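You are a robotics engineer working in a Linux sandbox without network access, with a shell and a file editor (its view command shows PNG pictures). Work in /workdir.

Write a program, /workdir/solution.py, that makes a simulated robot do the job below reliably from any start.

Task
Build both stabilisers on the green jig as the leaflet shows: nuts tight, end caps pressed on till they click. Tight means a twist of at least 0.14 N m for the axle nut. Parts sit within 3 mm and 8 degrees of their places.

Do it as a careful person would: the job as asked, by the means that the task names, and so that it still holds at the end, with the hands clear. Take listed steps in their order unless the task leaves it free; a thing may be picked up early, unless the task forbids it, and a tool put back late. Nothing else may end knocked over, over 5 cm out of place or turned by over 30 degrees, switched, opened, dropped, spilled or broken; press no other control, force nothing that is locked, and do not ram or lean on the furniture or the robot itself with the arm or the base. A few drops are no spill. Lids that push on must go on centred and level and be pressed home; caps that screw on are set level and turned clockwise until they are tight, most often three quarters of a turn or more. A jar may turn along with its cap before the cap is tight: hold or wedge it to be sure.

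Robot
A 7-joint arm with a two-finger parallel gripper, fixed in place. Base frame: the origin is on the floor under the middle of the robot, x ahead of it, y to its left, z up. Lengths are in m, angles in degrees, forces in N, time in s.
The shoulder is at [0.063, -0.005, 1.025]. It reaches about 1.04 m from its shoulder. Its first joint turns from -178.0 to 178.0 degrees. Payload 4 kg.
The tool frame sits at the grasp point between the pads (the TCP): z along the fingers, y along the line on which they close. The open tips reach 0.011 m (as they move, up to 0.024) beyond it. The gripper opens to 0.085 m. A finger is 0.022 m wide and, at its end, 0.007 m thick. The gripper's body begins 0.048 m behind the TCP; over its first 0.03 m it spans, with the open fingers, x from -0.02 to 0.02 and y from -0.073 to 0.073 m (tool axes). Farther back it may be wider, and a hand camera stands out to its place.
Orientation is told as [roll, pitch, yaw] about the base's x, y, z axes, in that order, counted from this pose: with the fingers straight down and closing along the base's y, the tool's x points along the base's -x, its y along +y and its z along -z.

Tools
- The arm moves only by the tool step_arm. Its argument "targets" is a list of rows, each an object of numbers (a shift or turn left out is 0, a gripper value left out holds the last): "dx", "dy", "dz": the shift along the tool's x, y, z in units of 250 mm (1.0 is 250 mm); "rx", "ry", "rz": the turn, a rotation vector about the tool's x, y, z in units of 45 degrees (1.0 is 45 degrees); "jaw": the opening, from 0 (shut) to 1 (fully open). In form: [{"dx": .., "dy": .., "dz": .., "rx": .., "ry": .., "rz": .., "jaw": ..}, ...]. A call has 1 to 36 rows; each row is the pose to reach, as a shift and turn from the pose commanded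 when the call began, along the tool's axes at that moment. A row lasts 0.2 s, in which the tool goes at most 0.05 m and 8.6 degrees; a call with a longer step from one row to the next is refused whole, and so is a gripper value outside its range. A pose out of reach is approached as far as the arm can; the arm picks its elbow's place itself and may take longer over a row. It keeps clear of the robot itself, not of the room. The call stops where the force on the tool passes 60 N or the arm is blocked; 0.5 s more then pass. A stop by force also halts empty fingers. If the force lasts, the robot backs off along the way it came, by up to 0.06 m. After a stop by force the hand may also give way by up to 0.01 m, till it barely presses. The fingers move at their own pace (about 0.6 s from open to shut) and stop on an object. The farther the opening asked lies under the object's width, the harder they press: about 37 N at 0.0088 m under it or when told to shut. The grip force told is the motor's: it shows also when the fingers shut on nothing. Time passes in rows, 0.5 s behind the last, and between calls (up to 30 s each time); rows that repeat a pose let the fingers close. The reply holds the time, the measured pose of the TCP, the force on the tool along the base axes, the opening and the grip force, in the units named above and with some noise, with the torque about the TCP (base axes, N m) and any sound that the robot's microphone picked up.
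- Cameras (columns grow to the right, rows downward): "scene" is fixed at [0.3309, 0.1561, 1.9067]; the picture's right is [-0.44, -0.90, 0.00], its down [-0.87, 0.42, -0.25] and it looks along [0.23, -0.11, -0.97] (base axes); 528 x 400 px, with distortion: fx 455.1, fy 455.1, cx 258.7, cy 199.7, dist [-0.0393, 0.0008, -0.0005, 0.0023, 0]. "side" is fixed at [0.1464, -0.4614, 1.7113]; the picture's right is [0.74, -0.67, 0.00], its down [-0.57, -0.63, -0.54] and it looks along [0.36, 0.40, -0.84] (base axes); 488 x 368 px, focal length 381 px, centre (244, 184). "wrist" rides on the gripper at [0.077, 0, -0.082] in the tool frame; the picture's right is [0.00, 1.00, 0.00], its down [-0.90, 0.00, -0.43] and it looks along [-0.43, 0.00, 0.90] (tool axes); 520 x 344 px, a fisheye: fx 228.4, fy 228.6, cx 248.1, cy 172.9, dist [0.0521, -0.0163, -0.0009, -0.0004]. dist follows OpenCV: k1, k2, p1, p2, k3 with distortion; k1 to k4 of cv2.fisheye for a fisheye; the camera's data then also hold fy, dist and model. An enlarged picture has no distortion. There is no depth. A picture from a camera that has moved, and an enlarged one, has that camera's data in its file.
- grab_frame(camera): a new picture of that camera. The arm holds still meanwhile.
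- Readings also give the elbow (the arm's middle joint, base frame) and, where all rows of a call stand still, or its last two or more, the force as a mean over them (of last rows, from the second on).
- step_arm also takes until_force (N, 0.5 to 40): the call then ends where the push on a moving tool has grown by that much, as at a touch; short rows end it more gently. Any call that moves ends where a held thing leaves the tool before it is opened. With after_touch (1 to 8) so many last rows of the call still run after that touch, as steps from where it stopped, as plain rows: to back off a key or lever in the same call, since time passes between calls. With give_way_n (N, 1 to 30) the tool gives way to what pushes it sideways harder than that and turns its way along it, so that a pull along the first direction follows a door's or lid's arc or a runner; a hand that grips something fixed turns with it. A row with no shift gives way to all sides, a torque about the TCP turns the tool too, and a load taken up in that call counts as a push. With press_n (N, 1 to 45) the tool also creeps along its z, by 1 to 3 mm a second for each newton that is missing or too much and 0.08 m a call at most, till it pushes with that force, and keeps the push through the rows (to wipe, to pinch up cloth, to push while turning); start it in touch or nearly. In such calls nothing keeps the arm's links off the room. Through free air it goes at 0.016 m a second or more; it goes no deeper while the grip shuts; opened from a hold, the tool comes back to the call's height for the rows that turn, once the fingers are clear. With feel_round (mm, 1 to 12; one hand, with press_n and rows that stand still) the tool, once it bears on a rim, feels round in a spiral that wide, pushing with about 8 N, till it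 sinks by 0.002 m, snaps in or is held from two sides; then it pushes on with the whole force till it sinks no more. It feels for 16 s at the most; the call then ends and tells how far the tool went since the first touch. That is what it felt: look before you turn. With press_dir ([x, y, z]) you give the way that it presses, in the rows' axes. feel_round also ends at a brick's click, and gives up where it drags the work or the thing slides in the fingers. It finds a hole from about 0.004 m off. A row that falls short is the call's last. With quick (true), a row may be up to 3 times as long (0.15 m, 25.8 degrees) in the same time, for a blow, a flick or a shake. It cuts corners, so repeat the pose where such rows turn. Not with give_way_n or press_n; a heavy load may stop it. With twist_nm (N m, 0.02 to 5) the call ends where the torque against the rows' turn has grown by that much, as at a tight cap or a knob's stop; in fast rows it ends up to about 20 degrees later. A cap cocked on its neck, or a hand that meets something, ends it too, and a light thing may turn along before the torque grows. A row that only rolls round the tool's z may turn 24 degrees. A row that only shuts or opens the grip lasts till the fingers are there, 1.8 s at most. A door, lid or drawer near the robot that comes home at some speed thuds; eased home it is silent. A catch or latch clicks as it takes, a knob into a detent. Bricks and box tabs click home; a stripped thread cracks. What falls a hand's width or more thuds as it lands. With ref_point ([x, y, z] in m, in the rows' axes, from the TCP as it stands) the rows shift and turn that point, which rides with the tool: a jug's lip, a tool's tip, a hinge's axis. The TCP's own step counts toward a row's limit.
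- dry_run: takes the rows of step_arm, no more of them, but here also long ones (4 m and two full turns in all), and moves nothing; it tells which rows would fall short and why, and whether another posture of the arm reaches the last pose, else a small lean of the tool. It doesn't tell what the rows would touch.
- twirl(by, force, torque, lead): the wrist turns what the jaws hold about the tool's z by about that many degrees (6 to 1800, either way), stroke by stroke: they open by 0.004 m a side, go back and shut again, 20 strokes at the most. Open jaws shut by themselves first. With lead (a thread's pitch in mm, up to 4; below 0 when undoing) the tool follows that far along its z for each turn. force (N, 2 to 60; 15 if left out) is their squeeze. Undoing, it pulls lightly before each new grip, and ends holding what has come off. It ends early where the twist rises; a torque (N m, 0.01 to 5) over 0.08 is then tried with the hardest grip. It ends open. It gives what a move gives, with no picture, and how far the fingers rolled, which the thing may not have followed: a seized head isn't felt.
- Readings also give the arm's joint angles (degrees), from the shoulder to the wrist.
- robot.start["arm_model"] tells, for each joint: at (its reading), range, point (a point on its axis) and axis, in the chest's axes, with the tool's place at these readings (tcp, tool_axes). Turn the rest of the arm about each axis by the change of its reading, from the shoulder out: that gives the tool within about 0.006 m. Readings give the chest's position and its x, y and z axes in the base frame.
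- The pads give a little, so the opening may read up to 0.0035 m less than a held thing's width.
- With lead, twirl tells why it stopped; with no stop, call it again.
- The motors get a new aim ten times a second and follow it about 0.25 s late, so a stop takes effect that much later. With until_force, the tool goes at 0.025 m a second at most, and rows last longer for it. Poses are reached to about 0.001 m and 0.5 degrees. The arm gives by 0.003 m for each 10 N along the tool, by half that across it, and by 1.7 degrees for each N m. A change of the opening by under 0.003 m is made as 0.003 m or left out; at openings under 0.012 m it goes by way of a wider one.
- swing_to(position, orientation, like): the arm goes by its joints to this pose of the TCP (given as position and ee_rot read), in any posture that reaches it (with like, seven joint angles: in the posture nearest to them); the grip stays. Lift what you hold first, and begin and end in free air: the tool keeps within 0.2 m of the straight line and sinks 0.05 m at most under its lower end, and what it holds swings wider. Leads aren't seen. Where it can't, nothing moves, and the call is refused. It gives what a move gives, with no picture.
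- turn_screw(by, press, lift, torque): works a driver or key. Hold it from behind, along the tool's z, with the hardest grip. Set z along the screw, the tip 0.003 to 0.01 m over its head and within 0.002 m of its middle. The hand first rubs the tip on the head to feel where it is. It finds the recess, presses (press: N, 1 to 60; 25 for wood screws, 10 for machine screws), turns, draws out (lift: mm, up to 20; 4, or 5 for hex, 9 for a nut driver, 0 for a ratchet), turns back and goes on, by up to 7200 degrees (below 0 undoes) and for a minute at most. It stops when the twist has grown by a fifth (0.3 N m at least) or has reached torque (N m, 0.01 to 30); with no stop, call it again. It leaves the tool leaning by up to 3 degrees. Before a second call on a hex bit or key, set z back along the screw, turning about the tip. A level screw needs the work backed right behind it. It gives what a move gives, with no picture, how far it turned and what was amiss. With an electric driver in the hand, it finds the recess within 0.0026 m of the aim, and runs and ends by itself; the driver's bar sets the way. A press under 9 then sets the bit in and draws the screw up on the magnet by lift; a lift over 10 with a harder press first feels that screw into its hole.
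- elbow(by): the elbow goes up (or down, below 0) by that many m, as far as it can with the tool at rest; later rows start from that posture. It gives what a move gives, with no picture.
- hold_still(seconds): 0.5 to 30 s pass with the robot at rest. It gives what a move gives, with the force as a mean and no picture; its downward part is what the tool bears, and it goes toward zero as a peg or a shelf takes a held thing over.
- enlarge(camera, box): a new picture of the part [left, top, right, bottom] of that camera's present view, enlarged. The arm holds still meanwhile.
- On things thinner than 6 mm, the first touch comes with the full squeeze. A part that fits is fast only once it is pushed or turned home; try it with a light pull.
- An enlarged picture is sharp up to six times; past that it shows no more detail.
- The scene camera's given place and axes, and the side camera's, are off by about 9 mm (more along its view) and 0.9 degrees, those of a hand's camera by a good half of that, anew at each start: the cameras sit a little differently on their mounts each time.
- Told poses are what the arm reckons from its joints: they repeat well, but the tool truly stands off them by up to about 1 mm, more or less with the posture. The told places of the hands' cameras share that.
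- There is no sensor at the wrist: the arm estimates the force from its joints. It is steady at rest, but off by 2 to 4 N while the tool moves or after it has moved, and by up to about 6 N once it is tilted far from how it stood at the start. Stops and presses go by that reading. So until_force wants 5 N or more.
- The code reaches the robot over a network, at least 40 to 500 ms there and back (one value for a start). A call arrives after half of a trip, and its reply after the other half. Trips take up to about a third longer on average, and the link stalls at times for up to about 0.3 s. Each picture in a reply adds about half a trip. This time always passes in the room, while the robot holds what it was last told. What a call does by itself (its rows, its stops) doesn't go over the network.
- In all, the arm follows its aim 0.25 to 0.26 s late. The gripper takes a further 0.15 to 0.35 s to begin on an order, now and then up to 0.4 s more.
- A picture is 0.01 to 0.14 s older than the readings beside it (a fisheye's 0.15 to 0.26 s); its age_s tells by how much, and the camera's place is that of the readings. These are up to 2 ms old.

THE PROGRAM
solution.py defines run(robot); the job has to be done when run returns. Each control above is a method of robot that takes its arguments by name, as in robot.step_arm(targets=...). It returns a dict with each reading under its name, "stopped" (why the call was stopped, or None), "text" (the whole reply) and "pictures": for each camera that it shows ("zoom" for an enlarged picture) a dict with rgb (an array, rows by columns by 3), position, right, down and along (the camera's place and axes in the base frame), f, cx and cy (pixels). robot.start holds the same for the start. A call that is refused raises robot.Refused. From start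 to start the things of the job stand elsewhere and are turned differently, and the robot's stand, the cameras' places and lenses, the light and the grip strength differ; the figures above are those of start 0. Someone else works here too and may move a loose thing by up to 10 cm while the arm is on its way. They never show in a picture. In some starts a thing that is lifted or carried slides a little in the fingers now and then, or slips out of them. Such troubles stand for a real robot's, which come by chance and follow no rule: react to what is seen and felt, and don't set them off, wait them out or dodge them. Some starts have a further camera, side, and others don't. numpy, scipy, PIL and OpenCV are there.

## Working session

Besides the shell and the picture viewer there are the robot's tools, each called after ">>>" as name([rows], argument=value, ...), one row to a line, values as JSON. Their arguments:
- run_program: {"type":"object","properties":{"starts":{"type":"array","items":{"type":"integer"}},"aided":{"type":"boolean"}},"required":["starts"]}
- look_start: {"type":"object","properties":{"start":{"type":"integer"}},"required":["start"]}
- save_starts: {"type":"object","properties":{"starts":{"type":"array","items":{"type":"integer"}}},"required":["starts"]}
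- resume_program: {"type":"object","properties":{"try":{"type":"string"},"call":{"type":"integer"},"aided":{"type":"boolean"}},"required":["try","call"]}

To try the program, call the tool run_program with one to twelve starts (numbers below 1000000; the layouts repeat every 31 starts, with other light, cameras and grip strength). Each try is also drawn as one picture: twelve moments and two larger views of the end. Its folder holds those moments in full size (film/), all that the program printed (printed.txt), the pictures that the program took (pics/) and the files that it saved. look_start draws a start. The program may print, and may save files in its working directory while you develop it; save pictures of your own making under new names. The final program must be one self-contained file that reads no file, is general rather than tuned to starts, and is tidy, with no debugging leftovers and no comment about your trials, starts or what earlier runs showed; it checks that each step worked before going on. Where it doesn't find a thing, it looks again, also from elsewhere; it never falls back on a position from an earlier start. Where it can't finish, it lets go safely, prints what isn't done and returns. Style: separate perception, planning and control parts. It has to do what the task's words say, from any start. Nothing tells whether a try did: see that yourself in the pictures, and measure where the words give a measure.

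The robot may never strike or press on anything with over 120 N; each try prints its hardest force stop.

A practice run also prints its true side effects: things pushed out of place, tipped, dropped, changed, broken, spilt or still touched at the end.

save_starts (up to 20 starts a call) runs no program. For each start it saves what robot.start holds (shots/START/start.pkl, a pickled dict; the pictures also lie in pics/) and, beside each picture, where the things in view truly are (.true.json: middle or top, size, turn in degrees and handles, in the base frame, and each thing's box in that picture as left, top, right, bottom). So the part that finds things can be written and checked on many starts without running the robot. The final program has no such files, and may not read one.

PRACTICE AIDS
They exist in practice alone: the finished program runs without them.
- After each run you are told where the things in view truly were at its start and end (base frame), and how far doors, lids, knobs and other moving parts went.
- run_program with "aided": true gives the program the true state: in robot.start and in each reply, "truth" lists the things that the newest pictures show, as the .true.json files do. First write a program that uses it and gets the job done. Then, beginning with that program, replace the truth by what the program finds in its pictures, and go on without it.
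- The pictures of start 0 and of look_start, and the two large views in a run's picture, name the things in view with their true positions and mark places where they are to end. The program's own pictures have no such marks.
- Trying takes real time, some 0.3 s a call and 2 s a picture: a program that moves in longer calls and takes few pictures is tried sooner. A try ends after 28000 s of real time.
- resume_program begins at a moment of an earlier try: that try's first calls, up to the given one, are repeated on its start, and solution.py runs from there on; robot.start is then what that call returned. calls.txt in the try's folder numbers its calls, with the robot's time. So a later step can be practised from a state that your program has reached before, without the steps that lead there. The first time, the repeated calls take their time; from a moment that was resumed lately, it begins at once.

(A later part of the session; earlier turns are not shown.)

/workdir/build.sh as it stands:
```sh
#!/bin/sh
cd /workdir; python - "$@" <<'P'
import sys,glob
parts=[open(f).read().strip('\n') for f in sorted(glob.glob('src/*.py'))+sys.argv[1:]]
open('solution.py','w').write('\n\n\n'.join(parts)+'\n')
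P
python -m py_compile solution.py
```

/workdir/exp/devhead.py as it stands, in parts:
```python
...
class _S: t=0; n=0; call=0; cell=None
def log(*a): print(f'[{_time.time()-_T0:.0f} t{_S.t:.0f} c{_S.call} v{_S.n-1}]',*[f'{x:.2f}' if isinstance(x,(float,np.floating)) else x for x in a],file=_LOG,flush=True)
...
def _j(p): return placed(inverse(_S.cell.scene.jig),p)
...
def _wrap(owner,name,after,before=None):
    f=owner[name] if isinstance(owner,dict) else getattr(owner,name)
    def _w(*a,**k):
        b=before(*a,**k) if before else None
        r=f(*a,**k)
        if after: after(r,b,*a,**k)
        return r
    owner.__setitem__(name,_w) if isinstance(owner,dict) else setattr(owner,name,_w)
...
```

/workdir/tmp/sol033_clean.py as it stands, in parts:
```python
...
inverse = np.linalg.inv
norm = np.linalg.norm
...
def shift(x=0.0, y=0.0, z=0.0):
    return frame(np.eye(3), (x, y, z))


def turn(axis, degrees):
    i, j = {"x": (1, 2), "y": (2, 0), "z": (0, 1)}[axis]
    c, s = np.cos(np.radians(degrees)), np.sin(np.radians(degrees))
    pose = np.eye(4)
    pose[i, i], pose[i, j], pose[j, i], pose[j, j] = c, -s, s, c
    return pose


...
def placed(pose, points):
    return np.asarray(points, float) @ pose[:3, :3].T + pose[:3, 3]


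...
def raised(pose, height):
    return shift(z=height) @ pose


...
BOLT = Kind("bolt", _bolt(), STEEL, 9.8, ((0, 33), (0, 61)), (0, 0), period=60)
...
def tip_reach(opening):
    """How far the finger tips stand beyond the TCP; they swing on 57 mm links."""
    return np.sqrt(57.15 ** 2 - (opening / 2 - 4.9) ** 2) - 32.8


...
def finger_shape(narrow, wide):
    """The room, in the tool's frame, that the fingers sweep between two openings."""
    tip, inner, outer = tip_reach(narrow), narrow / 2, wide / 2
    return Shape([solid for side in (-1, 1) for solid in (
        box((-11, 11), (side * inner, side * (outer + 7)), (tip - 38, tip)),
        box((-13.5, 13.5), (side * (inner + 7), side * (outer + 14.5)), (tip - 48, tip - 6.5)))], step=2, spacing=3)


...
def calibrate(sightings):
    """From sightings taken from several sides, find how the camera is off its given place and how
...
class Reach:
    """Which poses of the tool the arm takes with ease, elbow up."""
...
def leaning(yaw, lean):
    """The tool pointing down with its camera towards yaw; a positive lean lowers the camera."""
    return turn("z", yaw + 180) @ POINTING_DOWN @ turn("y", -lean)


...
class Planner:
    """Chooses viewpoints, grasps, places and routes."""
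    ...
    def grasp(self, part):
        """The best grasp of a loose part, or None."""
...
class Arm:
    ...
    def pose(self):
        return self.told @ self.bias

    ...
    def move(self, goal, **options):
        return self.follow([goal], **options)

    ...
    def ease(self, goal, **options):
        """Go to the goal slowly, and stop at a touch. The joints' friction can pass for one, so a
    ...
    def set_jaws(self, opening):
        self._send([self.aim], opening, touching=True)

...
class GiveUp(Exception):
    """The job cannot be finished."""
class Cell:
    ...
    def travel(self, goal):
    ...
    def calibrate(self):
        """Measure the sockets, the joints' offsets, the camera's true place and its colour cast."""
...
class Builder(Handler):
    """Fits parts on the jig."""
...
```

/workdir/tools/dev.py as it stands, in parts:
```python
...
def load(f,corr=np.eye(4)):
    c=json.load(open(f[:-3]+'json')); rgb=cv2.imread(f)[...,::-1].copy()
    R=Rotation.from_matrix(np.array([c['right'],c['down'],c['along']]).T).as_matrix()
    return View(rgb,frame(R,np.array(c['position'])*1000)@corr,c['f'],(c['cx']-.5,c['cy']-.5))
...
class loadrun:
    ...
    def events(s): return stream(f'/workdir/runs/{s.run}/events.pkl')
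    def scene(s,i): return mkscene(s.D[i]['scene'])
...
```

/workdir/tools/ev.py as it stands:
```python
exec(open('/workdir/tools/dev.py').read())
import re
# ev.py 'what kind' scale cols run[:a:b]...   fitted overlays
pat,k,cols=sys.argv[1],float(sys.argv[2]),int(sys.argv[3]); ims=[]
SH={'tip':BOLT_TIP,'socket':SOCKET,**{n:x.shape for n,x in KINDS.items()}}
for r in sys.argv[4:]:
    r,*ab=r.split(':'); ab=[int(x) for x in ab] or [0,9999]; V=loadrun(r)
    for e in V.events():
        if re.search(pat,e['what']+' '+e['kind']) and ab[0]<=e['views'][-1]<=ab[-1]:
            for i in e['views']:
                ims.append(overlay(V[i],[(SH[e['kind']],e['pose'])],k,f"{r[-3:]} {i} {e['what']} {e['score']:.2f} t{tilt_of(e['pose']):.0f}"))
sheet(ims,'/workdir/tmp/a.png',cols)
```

View /workdir/tmp/s27_a.png

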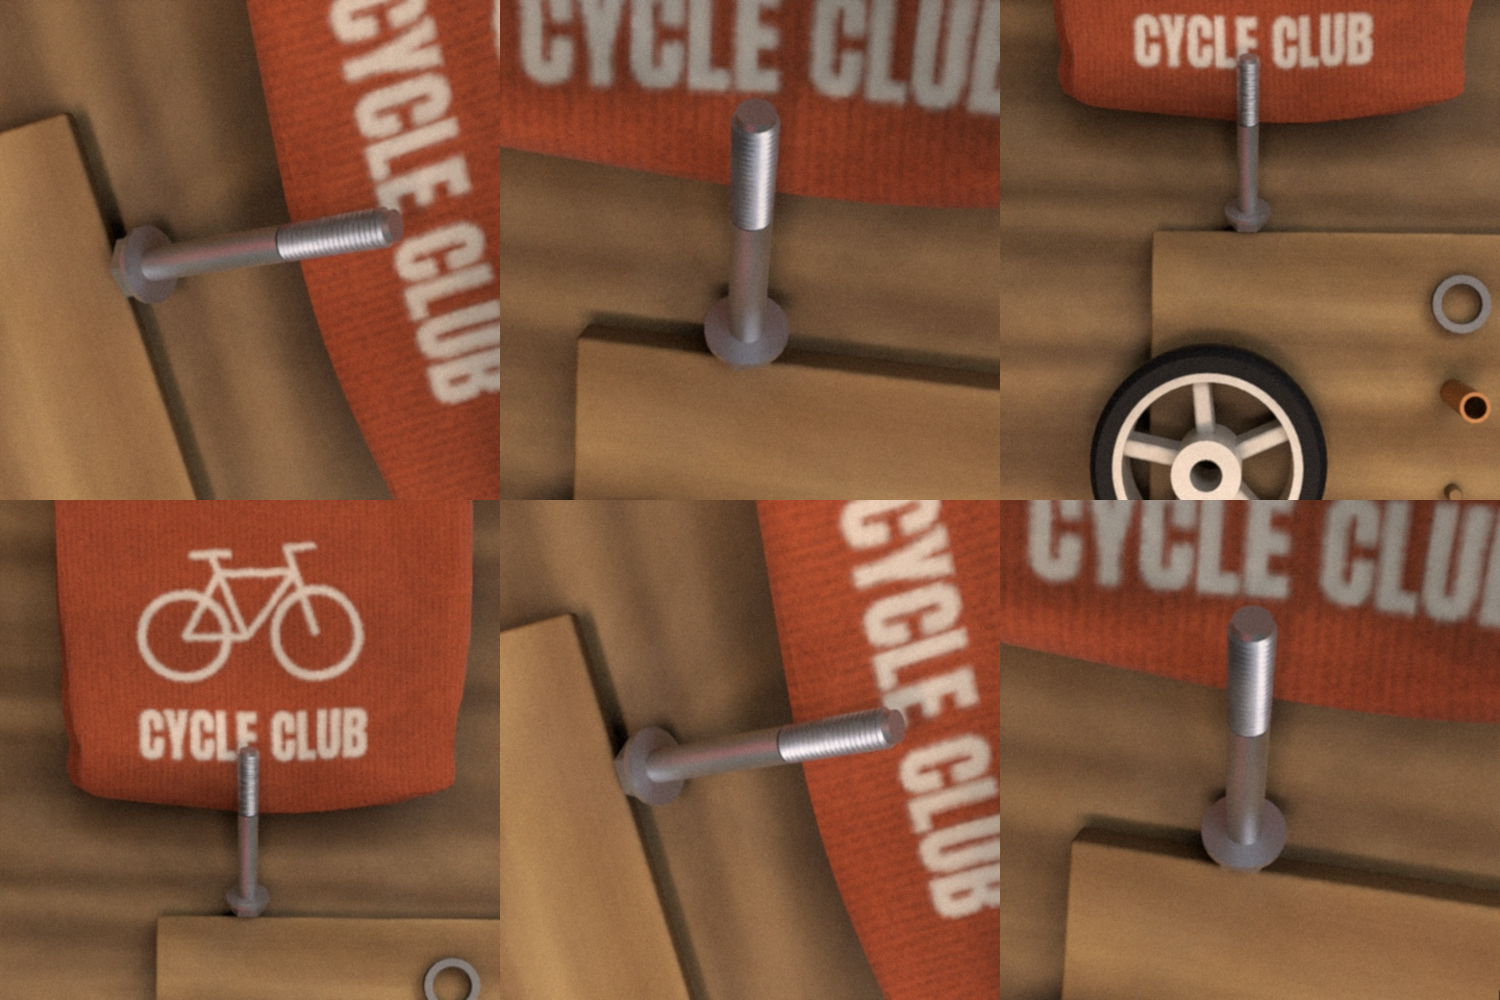

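View /workdir/runs/033_start29/film.png

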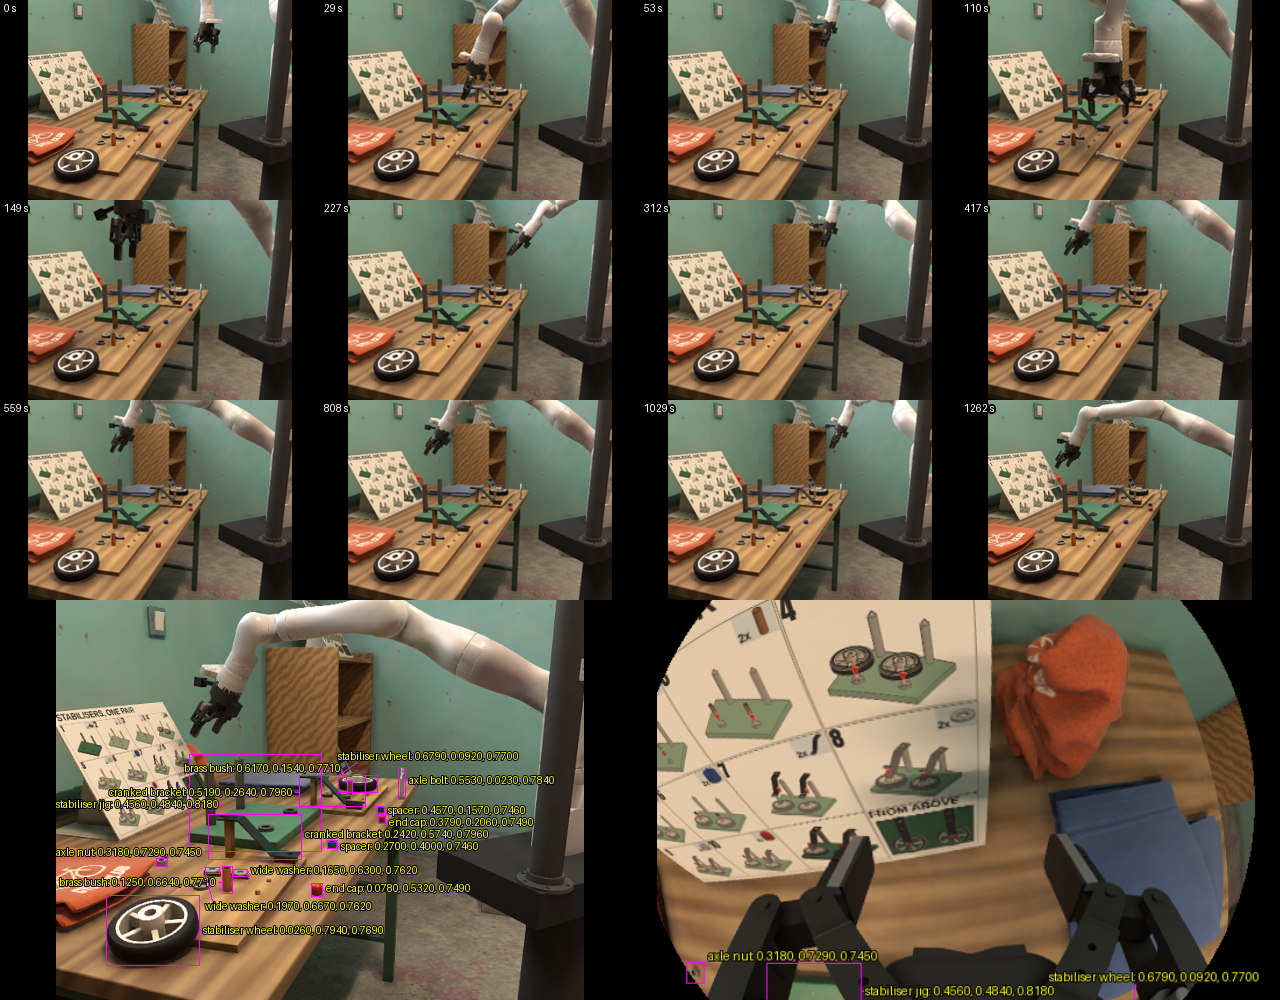

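```bash
cd /workdir; sed -n 55,85p runs/033_start29/calls.txt; ls exp; cat tools/dev.py; cat tools/lg.sh; cat > exp/short.py <<'P'
_persist=persist
def persist(builder, action, *arguments, tries=15):
    r=_persist(builder, action, *arguments, tries=3)
    if arguments: raise GiveUp('short run')
    return r
P
./build.sh exp/devhead.py exp/short.py
```

```text
55 77.8 s enlarge
56 78.1 s enlarge
57 110.3 s step_arm
58 111.6 s hold_still
59 111.8 s enlarge
60 115.1 s step_arm
61 116.4 s hold_still
62 116.6 s enlarge
63 131.0 s step_arm
64 135.3 s step_arm
65 136.6 s step_arm
66 137.9 s step_arm
67 140.2 s step_arm
68 143.0 s step_arm
69 148.6 s step_arm
70 149.8 s hold_still
71 150.0 s enlarge
72 150.3 s enlarge
73 165.2 s step_arm
74 166.4 s hold_still
75 166.6 s enlarge
76 167.0 s enlarge
77 169.7 s step_arm
78 170.9 s hold_still
79 171.1 s enlarge
80 171.5 s enlarge
81 173.6 s step_arm
82 174.8 s hold_still
83 175.0 s enlarge
84 175.4 s enlarge
85 177.5 s step_arm
devhead.py
drops.py
e1.py
e2.py
e3.py
e4.py
e5.py
e6.py
e7.py
e8.py
lib0.py
m1.py
m2.py
mlib.py
r1.py
s1.py
short.py
state.py
import glob,json,os,pickle,sys
for f in sorted(glob.glob('/workdir/src/*.py')):
    exec(compile(open(f).read(),f,'exec'))
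np.set_printoptions(precision=2,suppress=True,linewidth=170)
def load(f,corr=np.eye(4)):
    c=json.load(open(f[:-3]+'json')); rgb=cv2.imread(f)[...,::-1].copy()
    R=Rotation.from_matrix(np.array([c['right'],c['down'],c['along']]).T).as_matrix()
    return View(rgb,frame(R,np.array(c['position'])*1000)@corr,c['f'],(c['cx']-.5,c['cy']-.5))
def overlay(view,items,k=1,text=None,screened=True):
    im=cv2.resize(np.clip(view.rgb[...,::-1],0,255).astype(np.uint8),None,fx=k,fy=k,interpolation=cv2.INTER_CUBIC)
    for shape,pose in items:
        o=Outline(view,shape,pose,screened)
        if len(o.points)==0: continue
        px,_=o.drawn(pose); _,_,off,cl=o.measure(pose,3)
        for p,a,c in zip(px,off,cl):
            q=np.round((p+.5)*k-.5).astype(int)
            cv2.circle(im,(int(q[0]),int(q[1])),1 if k>=3.5 else 0,(0,255,0) if abs(a)<1.8 and c>.4 else (255,0,255),-1)
    if text: cv2.putText(im,text,(3,14),0,.45,(0,255,255),1)
    return im
def sheet(ims,out,cols=4):
    h=max(i.shape[0] for i in ims);w=max(i.shape[1] for i in ims)
    M=np.zeros((h*((len(ims)+cols-1)//cols),w*min(cols,len(ims)),3),np.uint8)
    for k,i in enumerate(ims): M[k//cols*h:k//cols*h+i.shape[0],k%cols*w:k%cols*w+i.shape[1]]=i
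    cv2.imwrite(out,M)
def stream(f):
    out=[]
    with open(f,'rb') as h:
        while True:
            try: x=pickle.load(h)
            except Exception: return out
            out+=x if isinstance(x,list) else [x]
KINDS={k.name:k for k,_ in STEPS}
class loadrun:
    def __init__(s,run):
        s.run=run; s.D=stream(f'/workdir/runs/{run}/views.pkl'); s.F=sorted(glob.glob(f'/workdir/runs/{run}/pics/*zoom.png'),key=lambda f:int(f.split('/')[-1].split('_')[0])); s.C={}; s.F=s.F[max(len(s.F)-len(s.D),0):]
    def __len__(s): return min(len(s.D),len(s.F))
    def __iter__(s): return (s[i] for i in range(len(s)))
    def __getitem__(s,i):
        if i not in s.C:
            d,f=s.D[i],s.F[i]; o=int(round(d.get('opening',85)))
            v=View(cv2.imread(f)[...,::-1]*np.float32(d.get('gains',1)),d['pose'],d['focal'],d['centre'],d['tool'],[(finger_shape(o,o),d['tool'])]); v.d=d; v.tag=d['tag']; v.file=f; v.n=i; s.C[i]=v
        return s.C[i]
    def events(s): return stream(f'/workdir/runs/{s.run}/events.pkl')
    def scene(s,i): return mkscene(s.D[i]['scene'])
def mkscene(d):
    sc=Scene(); sc.jig=d['jig']; sc.boards=[(board_shape(k),p) for k,p in d['boards']]; sc.spots=d['spots']; sc.clutter=d.get('clutter',np.zeros((0,3)))
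    sc.loose=[Part(KINDS[n],p) for n,p in d['loose']]; sc.fitted=[Part(KINDS[n],p) for n,p in d['fitted']]; sc.stations=[Station(*x) for x in d['stations']]
    return sc
def reach_of(start): return Reach(pickle.load(open(f'/workdir/shots/{start}/start.pkl','rb')))
def truth_pose(t):
    return shift(*(1000*np.array(t['centre'])))@turn('z',t['yaw'])
def calib006(run):
    V=loadrun(run); T=pickle.load(open(f'/workdir/runs/{run}/truth.pkl','rb'))
    j=[t for t in T if 'jig' in t['name']][0]
    J=shift(1000*j['centre'][0],1000*j['centre'][1],762)@turn('z',j['yaw'])
    D=[]
    for i,v in enumerate([v for v in V if v.tag=='cal']):
        m,P=slide(v,SOCKET,J@shift(*SOCKETS[i%2],7.5),15,.7); q,P=refine([v],SOCKET,P,[5,5,5,1,1,5])
        o=Outline(v,SOCKET,P); px,n,off,cl=o.measure(P,3); k=(cl>.5)&(abs(off)<1.5)
        D.append((v,v.pose.copy(),o.points[k],px[k],n[k],i%2))
    def res(x):
        out=[]
        for v,p0,pts,px,n,i in D:
            v.pose=p0@small_motion(x[:6]); P=J@shift(*x[6:9])@turn('z',x[9])@shift(x[10]*(2*i-1),-48,7.5)
            out.append(((v.project(placed(P,pts))-px)*n).sum(1)*v.pixel_size(P[:3,3])); v.pose=p0
        return np.concatenate(out)
    o=least_squares(res,np.r_[np.zeros(10),72])
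    print(run,o.x,np.sqrt(np.mean(o.fun**2)))
    for v in V: v.pose=v.pose@small_motion(o.x[:6])
    return V,T,J@shift(*o.x[6:9])@turn('z',o.x[9])
from scipy.spatial import cKDTree
def fitdims(make,x0,cases,slack=[3,3,3,2,2,5],iters=4,reach=6):
    x=np.array(x0,float); poses=[c[1] for c in cases]
    for it in range(iters):
        S=make(*x); obs=[]
        for i,(vs,_) in enumerate(cases):
            q,poses[i]=refine(vs,S,poses[i],slack)
            for v in vs:
                o=Outline(v,S,poses[i]); px,n,off,cl=o.measure(poses[i],reach if it<iters-2 else 3); obs.append((v,i,px[cl>.5]))
        def res(y):
            S=make(*y[:len(x)]); out=[]
            for v,i,px in obs:
                P=shift(*y[len(x)+3*i:len(x)+3*i+3])@poses[i]
                d,n=Outline(v,S,P,False).drawn(P); k=cKDTree(d).query(px)[1]
                out.append(np.abs(((px-d[k])*n[k]).sum(1)))
            return np.r_[np.concatenate(out),(y[:len(x)]-x0)*.3]
        y0=np.r_[x,np.zeros(3*len(cases))]
        def jac(y):
            r=res(y); return np.array([np.clip((res(y+.01*e)-r)/.01,-20,20) for e in np.eye(len(y))]).T
        o=least_squares(res,y0,jac,loss='soft_l1',f_scale=.7,max_nfev=5); x=o.x[:len(x)]
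        poses=[shift(*o.x[len(x)+3*i:len(x)+3*i+3])@p for i,p in enumerate(poses)]
    return x,poses
def run006(s):
    C=pickle.load(open('/workdir/tmp/cal006.pkl','rb'))[s]; V=loadrun(f'006_start{s}')
    for v,d in zip(V,C[0]): v.pose=d['pose']
    return V,pickle.load(open(f'/workdir/runs/006_start{s}/truth.pkl','rb')),C[1]
S11=(31,32,33,36,37,38,41,44,45,46,49)
def run011(s):
    r=f'011_start{s}'; L=lambda n:pickle.load(open(f'/workdir/runs/{r}/{n}.pkl','rb'))
    return [v for v in loadrun(r) if v.tag=='survey'],L('truth'),L('jig')
def balanced(V,J):
    ring=np.array([(x+14*np.cos(a),y+14*np.sin(a),7.5) for x,y in SOCKETS for a in np.arange(0,6.2,.2)]); c=[]
    for v in V:
        px=v.project(placed(J,ring)); px=px[v.shows(px)]
        if len(px) and v.tag.startswith('survey'): c.append(v.colours(px[None])[0])
    g=115/np.median(np.vstack(c),0); out=[]
    for v in V:
        w=View((v.rgb*g).astype(np.float32),v.pose,v.focal,v.centre); w.tool,w.d,w.tag,w.file=v.tool,v.d,v.tag,v.file
        o=int(round(v.d.get('opening',85))); w.screens=[(finger_shape(o,o),w.tool)]; out.append(w)
    return out
def run011(s):
    r=f'011_start{s}'; L=lambda n:pickle.load(open(f'/workdir/runs/{r}/{n}.pkl','rb'))
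    return [v for v in balanced(loadrun(r),L('jig')) if v.tag=='survey'],L('truth'),L('jig')
def mosaic(V,J,items=(),z=-10,k=1.4,labels=()):
    xs,ys=np.meshgrid(np.arange(-640,640,1/k),np.arange(140,-300,-1/k)); P=placed(J,np.dstack([xs,ys,np.full(xs.shape,z)]))
    M=np.zeros(xs.shape+(3,),np.uint8); best=np.full(xs.shape,1e9)
    for v in V:
        px=v.project(P).astype(np.float32); d=np.abs(px-260).max(-1); im=cv2.remap(overlay(v,items),px[...,0],px[...,1],cv2.INTER_LINEAR)
        m=(d<best)&(d<259); M[m]=im[m]; best[m]=d[m]
    for t,p in labels:
        q=placed(inverse(J),p); cv2.putText(M,t,(int((q[0]+640)*k)-20,int((140-q[1])*k)-18),0,.42,(0,255,255),1)
    return M
import time,collections
ALL=collections.Counter([k for k,_ in STEPS]*2)
def scene011(s):
    V,T,J=run011(s); sc=Scene(); sc.jig=J; sc.boards=list(zip([board_shape(-1),board_shape(1)],pickle.load(open('/workdir/tmp/boards.pkl','rb'))[s])); sc.sockets=[J@shift(x,y) for x,y in SOCKETS]
    return V,T,sc
def shrunk(v,k):
    if k>=1: return v
    w=View(cv2.resize(v.rgb.astype(np.float32),None,fx=k,fy=k,interpolation=cv2.INTER_AREA),v.pose,v.focal*k,(v.centre+.5)*k-.5,v.tool,v.screens); w.n=v.n; w.d=v.d; return w
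#!/bin/sh
sed -E 's/^\[[0-9]+ /[/; s/the force on the tool changed by as much as was asked/FORCE/; s/stopped in row/stop/' /workdir/runs/$1/log.txt | tr -s ' ' | cut -c1-${2:-200}
```

>>> run_program(starts=[27,29], aided=true)

```text
start 27: the program ran to its end; ended at 250 s after 128 calls; force stops 0; side effects: none; picture: runs/034_start27/film.png
truly, at the start (base frame, m): stabiliser jig middle [0.565, 0.12, 0.818], turned -90.0 degrees; axle bolt middle [0.581, 0.562, 0.774], turned 28.0 degrees; brass bush middle [0.461, 0.459, 0.771], turned -90.0 degrees; stabiliser wheel middle [0.428, 0.581, 0.77], turned 78.0 degrees; wide washer middle [0.51, 0.407, 0.762], turned -90.0 degrees; wide washer middle [0.46, 0.407, 0.762], turned -90.0 degrees; spacer middle [0.699, 0.396, 0.746], turned -164.0 degrees; cranked bracket middle [0.469, 0.312, 0.796], turned -90.0 degrees; axle bolt middle [0.319, -0.213, 0.784], turned -108.0 degrees; brass bush middle [0.452, -0.225, 0.771], turned -93.0 degrees; stabiliser wheel middle [0.423, -0.358, 0.77], turned 95.0 degrees; wide washer middle [0.505, -0.176, 0.762], turned -93.0 degrees; wide washer middle [0.455, -0.173, 0.762], turned -93.0 degrees; spacer middle [0.397, 0.117, 0.746], turned -174.0 degrees; cranked bracket middle [0.469, -0.079, 0.796], turned -93.0 degrees; axle nut middle [0.356, 0.223, 0.745], turned -143.0 degrees
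truly, at the end (base frame, m): stabiliser jig middle [0.565, 0.12, 0.818], turned -90.0 degrees; axle bolt middle [0.581, 0.563, 0.773], turned 0.0 degrees; brass bush middle [0.46, 0.459, 0.771], turned -90.0 degrees; stabiliser wheel middle [0.428, 0.581, 0.77], turned 78.0 degrees; wide washer middle [0.51, 0.407, 0.762], turned -90.0 degrees; wide washer middle [0.46, 0.407, 0.762], turned -90.0 degrees; spacer middle [0.699, 0.396, 0.746], turned -164.0 degrees; cranked bracket middle [0.469, 0.312, 0.796], turned -90.0 degrees; axle bolt middle [0.319, -0.213, 0.784], turned -108.0 degrees; brass bush middle [0.452, -0.225, 0.771], turned -93.0 degrees; stabiliser wheel middle [0.423, -0.358, 0.77], turned 95.0 degrees; wide washer middle [0.505, -0.176, 0.762], turned -93.0 degrees; wide washer middle [0.455, -0.173, 0.762], turned -93.0 degrees; spacer middle [0.397, 0.117, 0.746], turned -174.0 degrees; cranked bracket middle [0.469, -0.079, 0.796], turned -93.0 degrees; axle nut middle [0.356, 0.223, 0.745], turned -143.0 degrees
Trying again: the fingers missed the bolt.
Trying again: the fingers missed the bolt.
Trying again: the fingers missed the bolt.
Stopped, because too many tries went wrong.
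Not done: left bolt, right bolt, left bush, right bush, left wheel, right wheel, left washer, right washer, left spacer, right spacer, left bracket, right bracket, left washer, right washer, left nut, right nut, left cap, right cap

start 29: the program ran to its end; ended at 199 s after 102 calls; force stops 0; side effects: none; picture: runs/034_start29/film.png
truly, at the start (base frame, m): stabiliser jig middle [0.456, 0.484, 0.818], turned -45.0 degrees; axle bolt middle [0.007, 0.592, 0.748], turned -47.0 degrees; brass bush middle [0.125, 0.664, 0.771], turned -41.0 degrees; stabiliser wheel middle [0.026, 0.794, 0.769], turned 176.0 degrees; wide washer middle [0.197, 0.667, 0.762], turned -41.0 degrees; wide washer middle [0.165, 0.63, 0.762], turned -41.0 degrees; spacer middle [0.27, 0.4, 0.746], turned 92.0 degrees; cranked bracket middle [0.242, 0.574, 0.796], turned -41.0 degrees; axle bolt middle [0.553, 0.023, 0.784], turned 19.0 degrees; brass bush middle [0.617, 0.154, 0.771], turned -45.0 degrees; stabiliser wheel middle [0.679, 0.092, 0.77], turned -45.0 degrees; wide washer middle [0.615, 0.226, 0.762], turned -45.0 degrees; wide washer middle [0.58, 0.191, 0.762], turned -45.0 degrees; spacer middle [0.457, 0.157, 0.746], turned 73.0 degrees; cranked bracket middle [0.519, 0.264, 0.796], turned -45.0 degrees; axle nut middle [0.318, 0.729, 0.745], turned -2.0 degrees
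truly, at the end (base frame, m): stabiliser jig middle [0.456, 0.484, 0.818], turned -45.0 degrees; axle bolt middle [0.372, 0.502, 0.807], turned -105.0 degrees; brass bush middle [0.125, 0.664, 0.771], turned -41.0 degrees; stabiliser wheel middle [0.026, 0.794, 0.769], turned 176.0 degrees; wide washer middle [0.197, 0.667, 0.762], turned -41.0 degrees; wide washer middle [0.165, 0.63, 0.762], turned -41.0 degrees; spacer middle [0.27, 0.4, 0.746], turned 92.0 degrees; cranked bracket middle [0.242, 0.574, 0.796], turned -41.0 degrees; axle bolt middle [0.553, 0.023, 0.784], turned 19.0 degrees; brass bush middle [0.617, 0.154, 0.771], turned -45.0 degrees; stabiliser wheel middle [0.679, 0.092, 0.77], turned -45.0 degrees; wide washer middle [0.615, 0.226, 0.762], turned -45.0 degrees; wide washer middle [0.58, 0.191, 0.762], turned -45.0 degrees; spacer middle [0.457, 0.157, 0.746], turned 73.0 degrees; cranked bracket middle [0.519, 0.264, 0.796], turned -45.0 degrees; axle nut middle [0.318, 0.729, 0.745], turned -2.0 degrees
Stopped, because short run.
Not done: left bolt, right bolt, left bush, right bush, left wheel, right wheel, left washer, right washer, left spacer, right spacer, left bracket, right bracket, left washer, right washer, left nut, right nut, left cap, right cap
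```

```bash
cd /workdir; tools/lg.sh 034_start27 260; echo; tools/lg.sh 034_start29 260; python tools/ev.py 'pinpoint bolt|held bolt' 0.7 4 034_start27:0:30 034_start29:0:27
```

```text
[t9 c2 v-1] unwind [-13.7 21.3 -48.1 97.5 16.9 68.7 141.4] [18.9 14.1 -3.2 94.3 1.2 46.6 -0.7]
[t11 c5 v0] jig (array([562.9, 125. , 764.3]), np.float64(-90.1))
[t15 c8 v1] jig (array([564.4, 124.3, 764.8]), np.float64(-89.9))
[t40 c28 v9] cal 8 [ 5.2 -2.4 6.5 -0.2 -0. -0.1] [-0. 0.3 -0.6 -0.6 0.1 0.2 0. ] 0.05
[t63 c56 v23] found 14 views 18 bracket 0.77@199,-97 wheel 0.77@478,-144 bracket 0.73@-191,-96 wheel 0.70@-460,-137 washer 0.96@-286,-105 washer 0.96@294,-111 washer 0.95@296,-61 washer 0.94@-286,-55 spacer 0.81@3,-168 cap 0.76@-45,-160 bush 0.71@345,-114 bush
[t63 c56 v23] FIT bolt left
[t102 c62 v25] head -25.00
[t102 c62 v25] head -1.00
[t102 c62 v25] head -0.00
[t102 c62 v25] head -25.00
[t102 c62 v25] head -2.00
[t102 c62 v25] head -0.00
[t102 c62 v25] head -0.00
[t102 c62 v25] head 1.00
[t102 c62 v25] pinpoint bolt 0.47/t55@-441,15 z -13.15 [-1.3 -0.8 3.2]
[t102 c62 v25] found 2 views 1 bolt 0.31/t58@-441,16
[t102 c62 v25] head 5.00
[t102 c62 v25] head 4.00
[t102 c62 v25] head 15.00
[t102 c62 v25] head -8.00
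[t102 c62 v25] head 15.00
[t102 c62 v25] head 6.00
[t102 c62 v25] head 5.00
[t102 c62 v25] head 15.00
[t102 c62 v25] pinpoint bolt 0.47/t55@-441,15 z -13.15 [-0.7 -0. 0.7]
[t118 c65 v25] said: stop 1: FORCE; the commanded pose now lies on the row's line, as far along as the tool got [0.3 0.9 0.3] op 25.60
[t121 c68 v25] MISHAP the fingers missed the bolt
[t121 c68 v25] FIT bolt left
[t124 c72 v27] found 2 views 2 bush 0.87@-338,-105 bolt 0.38/t54@-442,15
[t139 c78 v29] head -0.00
[t139 c78 v29] head -2.00
[t139 c78 v29] head 1.00
[t139 c78 v29] head -1.00
[t139 c78 v29] head -0.00
[t139 c78 v29] head -0.00
[t139 c78 v29] head 0.00
[t139 c78 v29] head -1.00
[t139 c78 v29] pinpoint bolt 0.51/t54@-442,16 z -14.65 [0.2 0.2 3. ]
[t139 c78 v29] found 2 views 1 bolt 0.42/t54@-442,16
[t139 c78 v29] head 1.00
[t139 c78 v29] head -0.00
[t139 c78 v29] head -2.00
[t139 c78 v29] head -0.00
[t139 c78 v29] head -2.00
[t139 c78 v29] head 1.00
[t139 c78 v29] head 1.00
[t139 c78 v29] head -0.00
[t139 c78 v29] pinpoint bolt 0.51/t54@-442,16 z -14.38 [ 0. 0.1 -0. ]
[t156 c83 v29] MISHAP the fingers missed the bolt
[t156 c83 v29] FIT bolt left
[t182 c111 v43] found 14 views 17 wheel 0.80@478,-144 bracket 0.75@199,-98 bracket 0.73@-191,-96 wheel 0.69@-460,-137 washer 0.96@-286,-105 washer 0.96@294,-111 washer 0.95@297,-61 washer 0.94@-286,-55 spacer 0.81@2,-168 cap 0.76@-45,-159 bush 0.70@346,-114 ca
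[t216 c115 v45] found 2 views 2 bush 0.84@-338,-105 bolt 0.36/t53@-442,15
[t230 c121 v47] head 1.00
[t230 c121 v47] head -0.00
[t230 c121 v47] head -1.00
[t230 c121 v47] head -2.00
[t230 c121 v47] head 1.00
[t230 c121 v47] head 1.00
[t230 c121 v47] head 1.00
[t230 c121 v47] head 0.00
[t230 c121 v47] pinpoint bolt 0.50/t53@-442,16 z -15.03 [ 0.7 -0.2 -1.2]
[t230 c121 v47] found 2 views 1 bolt 0.42/t53@-442,16
[t230 c121 v47] head -0.00
[t230 c121 v47] head 1.00
[t230 c121 v47] head -0.00
[t230 c121 v47] head -9.00
[t230 c121 v47] head 1.00
[t230 c121 v47] head 0.00
[t230 c121 v47] head -0.00
[t230 c121 v47] head 0.00
[t230 c121 v47] pinpoint bolt 0.51/t53@-442,16 z -14.69 [-0.2 -0. -0. ]
[t246 c124 v47] said: stop 1: FORCE; the commanded pose now lies on the row's line, as far along as the tool got [-0.6 -0.4 0.4] op 25.60
[t249 c127 v47] MISHAP the fingers missed the bolt
[t249 c127 v47] GIVEUP too many tries went wrong
[t250 c128 v47] END

[t9 c2 v-1] unwind [-30.7 34. -57.4 83. 28.8 78.6 152.2] [ 1. 14.2 -2.2 93.9 0.7 47.1 -0.5]
[t12 c5 v0] jig (array([457.3, 486.2, 735.4]), np.float64(-44.7))
[t18 c8 v1] jig (array([465.7, 481.9, 750.6]), np.float64(-44.6))
[t47 c28 v9] cal 8 [-6.3 7.1 -8.6 0.3 -0.4 0.3] [ 0. -0.1 -0.3 -0.2 0.1 0.1 -0. ] 0.03
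[t76 c56 v23] found 14 views 18 wheel 0.82/t11@-522,-85 bracket 0.81@200,-112 wheel 0.80@435,-121 bracket 0.76@-214,-88 washer 0.96@-308,-104 washer 0.96@-311,-54 washer 0.95@295,-71 washer 0.94@295,-121 spacer 0.84@232,-231 cap 0.82@142,-252 spacer 0.82@-71,-
[t76 c56 v23] FIT bolt left
[t115 c62 v25] head -0.00
[t115 c62 v25] head -2.00
[t115 c62 v25] head -0.00
[t115 c62 v25] head -0.00
[t115 c62 v25] head -6.00
[t115 c62 v25] head 0.00
[t115 c62 v25] head -0.00
[t115 c62 v25] head 0.00
[t115 c62 v25] pinpoint bolt 0.50/t97@-393,-242 z -9.63 [-0.1 -0.1 -0.5]
[t115 c62 v25] found 2 views 1 bolt 0.48/t96@-393,-243
[t115 c62 v25] head -0.00
[t115 c62 v25] head -5.00
[t115 c62 v25] head -14.00
[t115 c62 v25] head 28.00
[t115 c62 v25] head -19.00
[t115 c62 v25] head -1.00
[t115 c62 v25] head -0.00
[t115 c62 v25] head -10.00
[t115 c62 v25] pinpoint bolt 0.51/t96@-393,-242 z -9.50 [-0. 0.1 -0. ]
[t135 c67 v25] picked lean -65.00 [-42.3 -0. 43.1] op 9.60 22.50 [ 92.6 51.8 -30.4 94.5 75.1 54. 58. ]
[t142 c70 v26] held bolt 0.61 [-0.6 -0.1 0.3 -0.1 0.2 -0.2]
[t142 c71 v27] head 1.00
[t147 c72 v27] said: out of reach, approached as far as the arm can: row 1 [0.5 2.9 0. ] op 9.60
[t147 c72 v27] elbow [ 44.8 83. -66.8 59. 6.3 70. 97.3] [ 61.9 67.5 -11.9 60.1 -47.6 81.3 126.4]
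[t152 c74 v27] let go at [-399.2 -218.9 -21.1] tilt 2.51 [0.2 1.1 2.5]
[t155 c76 v27] set down bolt 1.00@-399,-220
[t166 c82 v29] head 2.00
[t166 c82 v29] pinpoint bolt 0.72@-399,-219 z -21.37 [ 0.7 -0. 0.6]
[t177 c87 v29] picked lean -0.21 [-0.5 0. 58.7] op 9.60 21.60 [105.9 53.7 26.3 65.7 -23. 65.3 21. ]
[t182 c90 v30] held bolt 0.58 [-0.2 -0.2 0.7 -0.1 0.6 0. ]
[t182 c91 v31] head -3.00
[t182 c91 v31] socket 0.80 [-0.2 0. ]
[t190 c95 v31] enter True [-0. -0.3 -4.9] [-0.3 0.6 1.6]
[t191 c96 v31] let go at [-72.1 -47.8 0.4] tilt 0.11 [-1.2 0.6 2.2]
[t198 c101 v32] tip 0.50 [-0.2 0.2]
[t198 c101 v32] onbolt bolt 0.74 [ 0. -0.1 -0.3 -0.1 -0. 0. ]
[t198 c101 v32] GIVEUP short run
[t199 c102 v32] END
```

View /workdir/tmp/a.png

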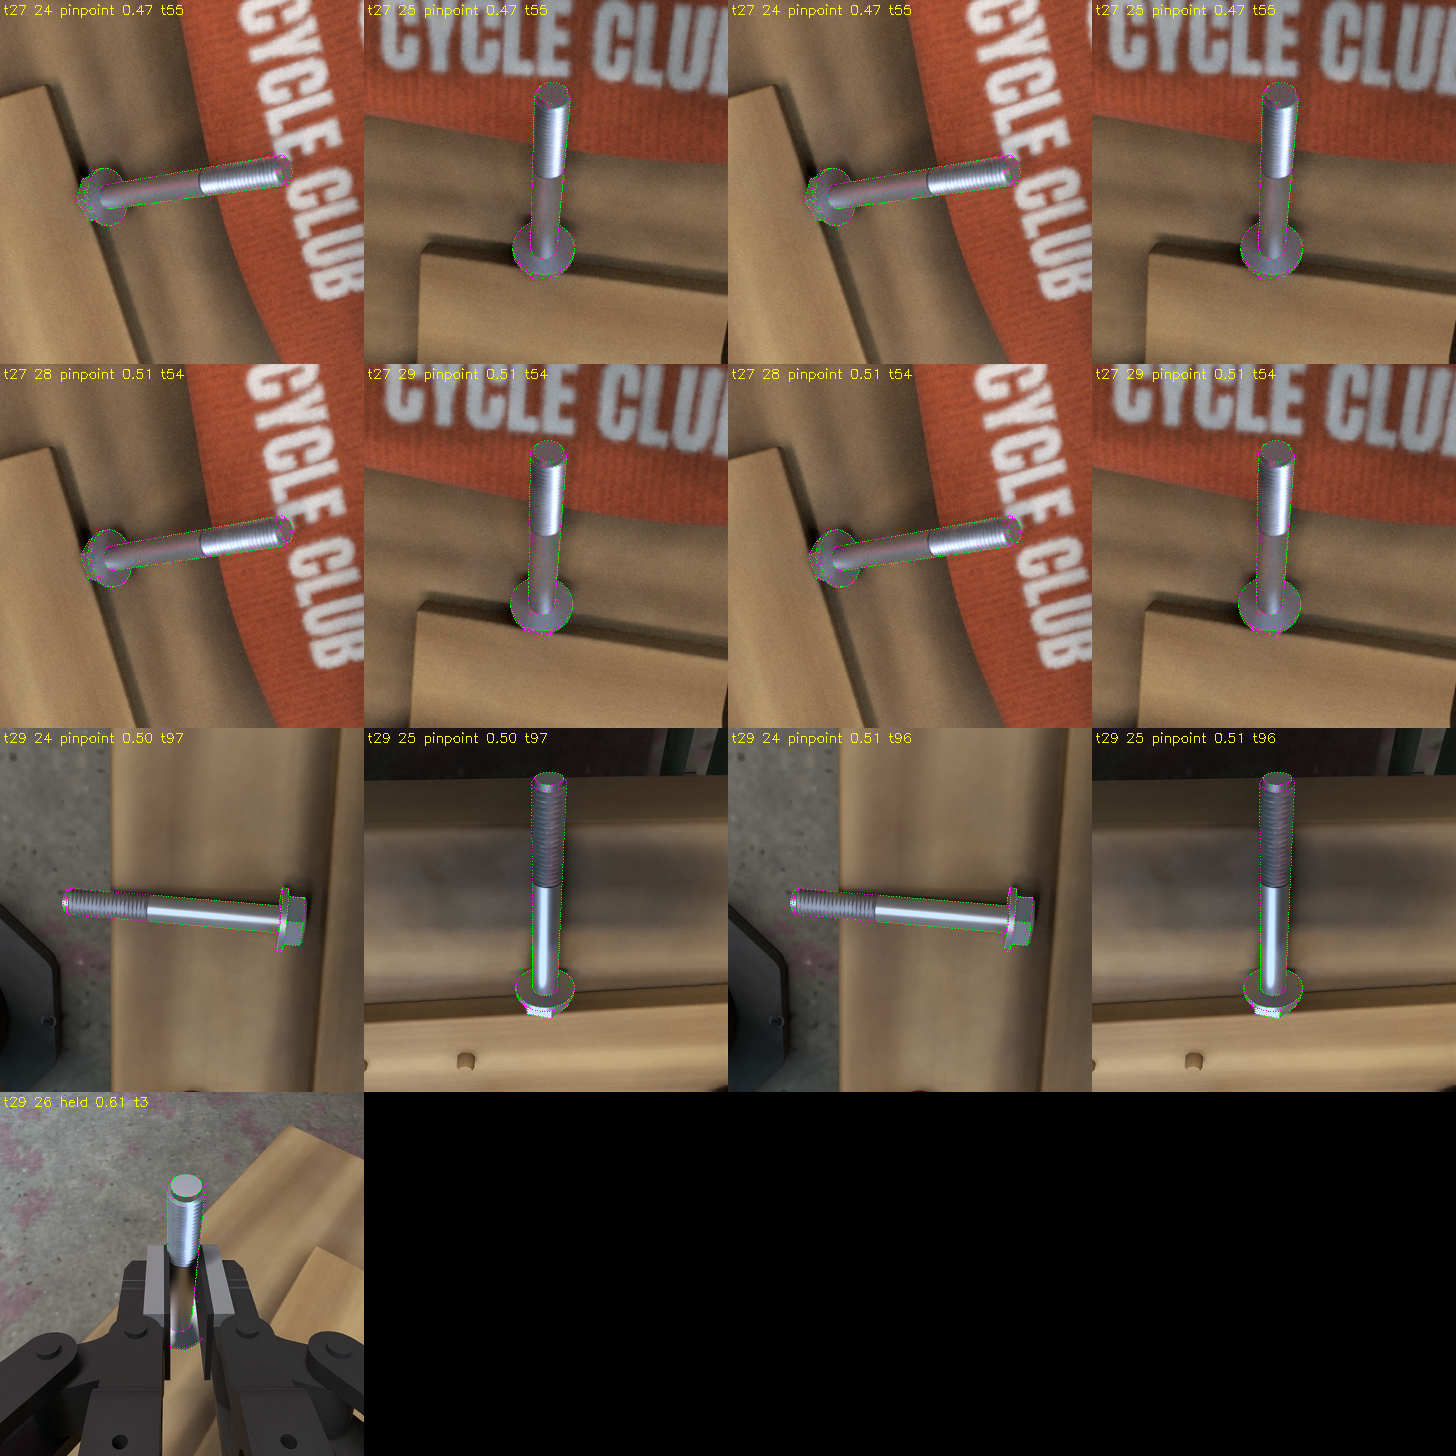

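```bash
cd /workdir; ls shots | tr '\n' ' '; cat > tmp/g27.py <<'P'
exec(open('/workdir/tools/dev.py').read())
V=loadrun('034_start27'); E=[e for e in V.events() if e['what']=='pinpoint']
sc=V.scene(25); J=sc.jig; B=inverse(J)
start=pickle.load(open('/workdir/shots/27/start.pkl','rb'))
pl=Planner(Reach(start),sc)
part=min([p for p in sc.loose if p.kind is BOLT],key=lambda p:placed(B,p.middle)[0])
c=placed(B,sc.clutter); m=(abs(c[:,0]+442)<10); print('clutter y',np.unique(c[m,1].round()))
for e in E[::2]:
    part.pose=e['pose']; print('head',placed(B,part.pose[:3,3]),'tip',placed(B@part.pose,(0,0,88)))
for k in range(6):
    g=pl.grasp(part); f=placed(B@g.tool,finger_shape(int(g.opening),int(g.opening)).hull)
    print('lean',round(g.lean),'tool z',(B@g.tool)[:3,2],'tool x',(B@g.tool)[:3,0],'tcp',(B@g.tool)[:3,3],'op',g.opening,'tips',placed(B@g.tool,[(-11,0,tip_reach(g.opening)),(11,0,tip_reach(g.opening))]).round(0).tolist())
    pl.bumps.append(g.tool)
P
```

```text
0 1 10 11 12 13 14 15 16 17 18 19 2 3 31013 4 5 6 7 8 9 
```

>>> save_starts(starts=[27,29])

```text
shots/27: start.pkl, pics/000_scene.true.json, pics/000_wrist.true.json, pics/000_side.true.json
shots/29: start.pkl, pics/000_scene.true.json, pics/000_wrist.true.json, pics/000_side.true.json
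```

```bash
cd /workdir; python tmp/g27.py; cat shots/27/pics/*scene.true.json | python -c "
import json,sys
d=json.load(sys.stdin)
for t in (d if isinstance(d,list) else d['things']): print(t)
" | cut -c1-220 | head -40
```

```text
clutter y [ 36.  44.  52.  60.  68.  76.  84.  92. 100. 108. 116. 124. 132. 140. 148. 156.]
head [-442.57  -20.37  -13.15] tip [-439.58   52.08   36.7 ]
head [-442.74  -19.23  -14.65] tip [-442.41   51.56   37.63]
head [-442.56  -18.99  -15.03] tip [-442.19   51.69   37.4 ]
lean -65 tool z [-0.16  0.19 -0.97] tool x [-0.07  0.98  0.21] tcp [-439.46   15.18   30.93] op 25.8 tips [[-442.0, 9.0, 6.0], [-444.0, 31.0, 10.0]]
lean -65 tool z [-0.16  0.19 -0.97] tool x [-0.07  0.98  0.21] tcp [-438.5     1.51   28.05] op 25.8 tips [[-441.0, -5.0, 3.0], [-443.0, 17.0, 7.0]]
lean -65 tool z [-0.16  0.19 -0.97] tool x [-0.07  0.98  0.21] tcp [-438.75   21.44   40.32] op 25.8 tips [[-442.0, 15.0, 15.0], [-443.0, 37.0, 20.0]]
lean -65 tool z [-0.16  0.19 -0.97] tool x [-0.07  0.98  0.21] tcp [-440.41   28.85   33.81] op 25.8 tips [[-443.0, 23.0, 9.0], [-445.0, 44.0, 13.0]]
lean -65 tool z [-0.16  0.19 -0.97] tool x [-0.07  0.98  0.21] tcp [-438.47   11.28   35.15] op 25.8 tips [[-441.0, 5.0, 10.0], [-443.0, 27.0, 14.0]]
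lean -65 tool z [-0.16  0.19 -0.97] tool x [-0.07  0.98  0.21] tcp [-439.16   27.3    41.56] op 25.8 tips [[-442.0, 21.0, 16.0], [-444.0, 43.0, 21.0]]
{'name': 'stabiliser jig', 'centre': [0.565, 0.12, 0.818], 'size': [0.28, 0.2, 0.156], 'yaw': -90.0, 'tilt': 0, 'foot_top_z': [0.74, 0.896], 'box': [144, 149, 294, 258]}
{'name': 'axle bolt', 'centre': [0.581, 0.562, 0.774], 'size': [0.023, 0.023, 0.089], 'yaw': 28.0, 'tilt': 55, 'foot_top_z': [0.736, 0.811], 'box': [94, 165, 118, 190]}
{'name': 'brass bush', 'centre': [0.461, 0.459, 0.771], 'size': [0.014, 0.013, 0.038], 'yaw': -90.0, 'tilt': 0, 'foot_top_z': [0.752, 0.79], 'box': [88, 187, 94, 204]}
{'name': 'stabiliser wheel', 'centre': [0.428, 0.581, 0.77], 'size': [0.115, 0.115, 0.037], 'yaw': 78.0, 'tilt': 0, 'foot_top_z': [0.752, 0.789], 'box': [43, 181, 77, 202]}
{'name': 'wide washer', 'centre': [0.51, 0.407, 0.762], 'size': [0.024, 0.024, 0.002], 'yaw': -90.0, 'tilt': 0, 'foot_top_z': [0.761, 0.763], 'box': [116, 196, 123, 201]}
{'name': 'wide washer', 'centre': [0.46, 0.407, 0.762], 'size': [0.024, 0.024, 0.002], 'yaw': -90.0, 'tilt': 0, 'foot_top_z': [0.761, 0.763], 'box': [99, 201, 109, 206]}
{'name': 'spacer', 'centre': [0.699, 0.396, 0.746], 'size': [0.019, 0.019, 0.012], 'yaw': -164.0, 'tilt': 0, 'foot_top_z': [0.74, 0.752], 'box': [176, 185, 183, 191]}
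{'name': 'cranked bracket', 'centre': [0.469, 0.312, 0.796], 'size': [0.03, 0.166, 0.064], 'yaw': -90.0, 'tilt': 0, 'foot_top_z': [0.764, 0.828], 'box': [96, 175, 161, 221]}
{'name': 'axle bolt', 'centre': [0.319, -0.213, 0.784], 'size': [0.023, 0.023, 0.089], 'yaw': -108.0, 'tilt': 0, 'foot_top_z': [0.74, 0.829], 'box': [260, 273, 275, 329]}
{'name': 'brass bush', 'centre': [0.452, -0.225, 0.771], 'size': [0.014, 0.013, 0.038], 'yaw': -93.0, 'tilt': 0, 'foot_top_z': [0.752, 0.79], 'box': [317, 268, 327, 291]}
{'name': 'stabiliser wheel', 'centre': [0.423, -0.358, 0.77], 'size': [0.115, 0.115, 0.037], 'yaw': 95.0, 'tilt': 0, 'foot_top_z': [0.752, 0.789], 'box': [347, 292, 427, 344]}
{'name': 'wide washer', 'centre': [0.505, -0.176, 0.762], 'size': [0.024, 0.024, 0.002], 'yaw': -93.0, 'tilt': 0, 'foot_top_z': [0.761, 0.763], 'box': [308, 262, 321, 268]}
{'name': 'wide washer', 'centre': [0.455, -0.173, 0.762], 'size': [0.024, 0.024, 0.002], 'yaw': -93.0, 'tilt': 0, 'foot_top_z': [0.761, 0.763], 'box': [291, 270, 304, 278]}
{'name': 'spacer', 'centre': [0.397, 0.117, 0.746], 'size': [0.019, 0.019, 0.012], 'yaw': -174.0, 'tilt': 0, 'foot_top_z': [0.74, 0.752], 'box': [158, 244, 168, 254]}
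{'name': 'cranked bracket', 'centre': [0.469, -0.079, 0.796], 'size': [0.03, 0.166, 0.064], 'yaw': -93.0, 'tilt': 0, 'foot_top_z': [0.764, 0.828], 'box': [223, 211, 296, 273]}
{'name': 'axle nut', 'centre': [0.356, 0.223, 0.745], 'size': [0.017, 0.02, 0.01], 'yaw': -143.0, 'tilt': 0, 'foot_top_z': [0.74, 0.75], 'box': [109, 238, 119, 246]}
```

```bash
cd /workdir; cat >> exp/devhead.py <<'P'
def _a(r,b,s,goal,**k):
    if _S.cell.scene.jig is not None and norm((s.pose-goal)[:3,3])>1.2: log('   ease',r,'short',(s.pose-goal)[:3,3],'tips',np.round(_j(placed(s.pose,[(-11,0,tip_reach(s.opening)),(11,0,tip_reach(s.opening))]))).tolist(),s.force)
_wrap(Arm,'ease',_a)
P
cat > exp/probe.py <<'P'
def _run(robot):
    b=Builder(robot); b.calibrate(); J=b.scene.jig; arm=b.arm
    first_=True
    for x,y in [(-410,0),(-410,10),(-410,18),(-410,26),(-410,34),(-410,42),(-410,50),(-410,70),(-475,70),(-475,50),(-475,42),(-475,34),(-475,26),(-475,18),(-475,10)]:
        tool=J@shift(x,y,-15+tip_reach(0))@leaning(0,0)
        tool=min([tool,tool@turn('z',180)],key=b.reach.strain)
        if first_: b.travel(raised(tool,90)); arm.set_jaws(0); first_=False
        arm.move(raised(tool,75)); arm.ease(tool); log('probe',x,y,_j(placed(arm.pose,(0,0,tip_reach(0)))),arm.force); arm.move(raised(tool,75))
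P
./build.sh exp/devhead.py exp/probe.py
```

```text
(no output)
```

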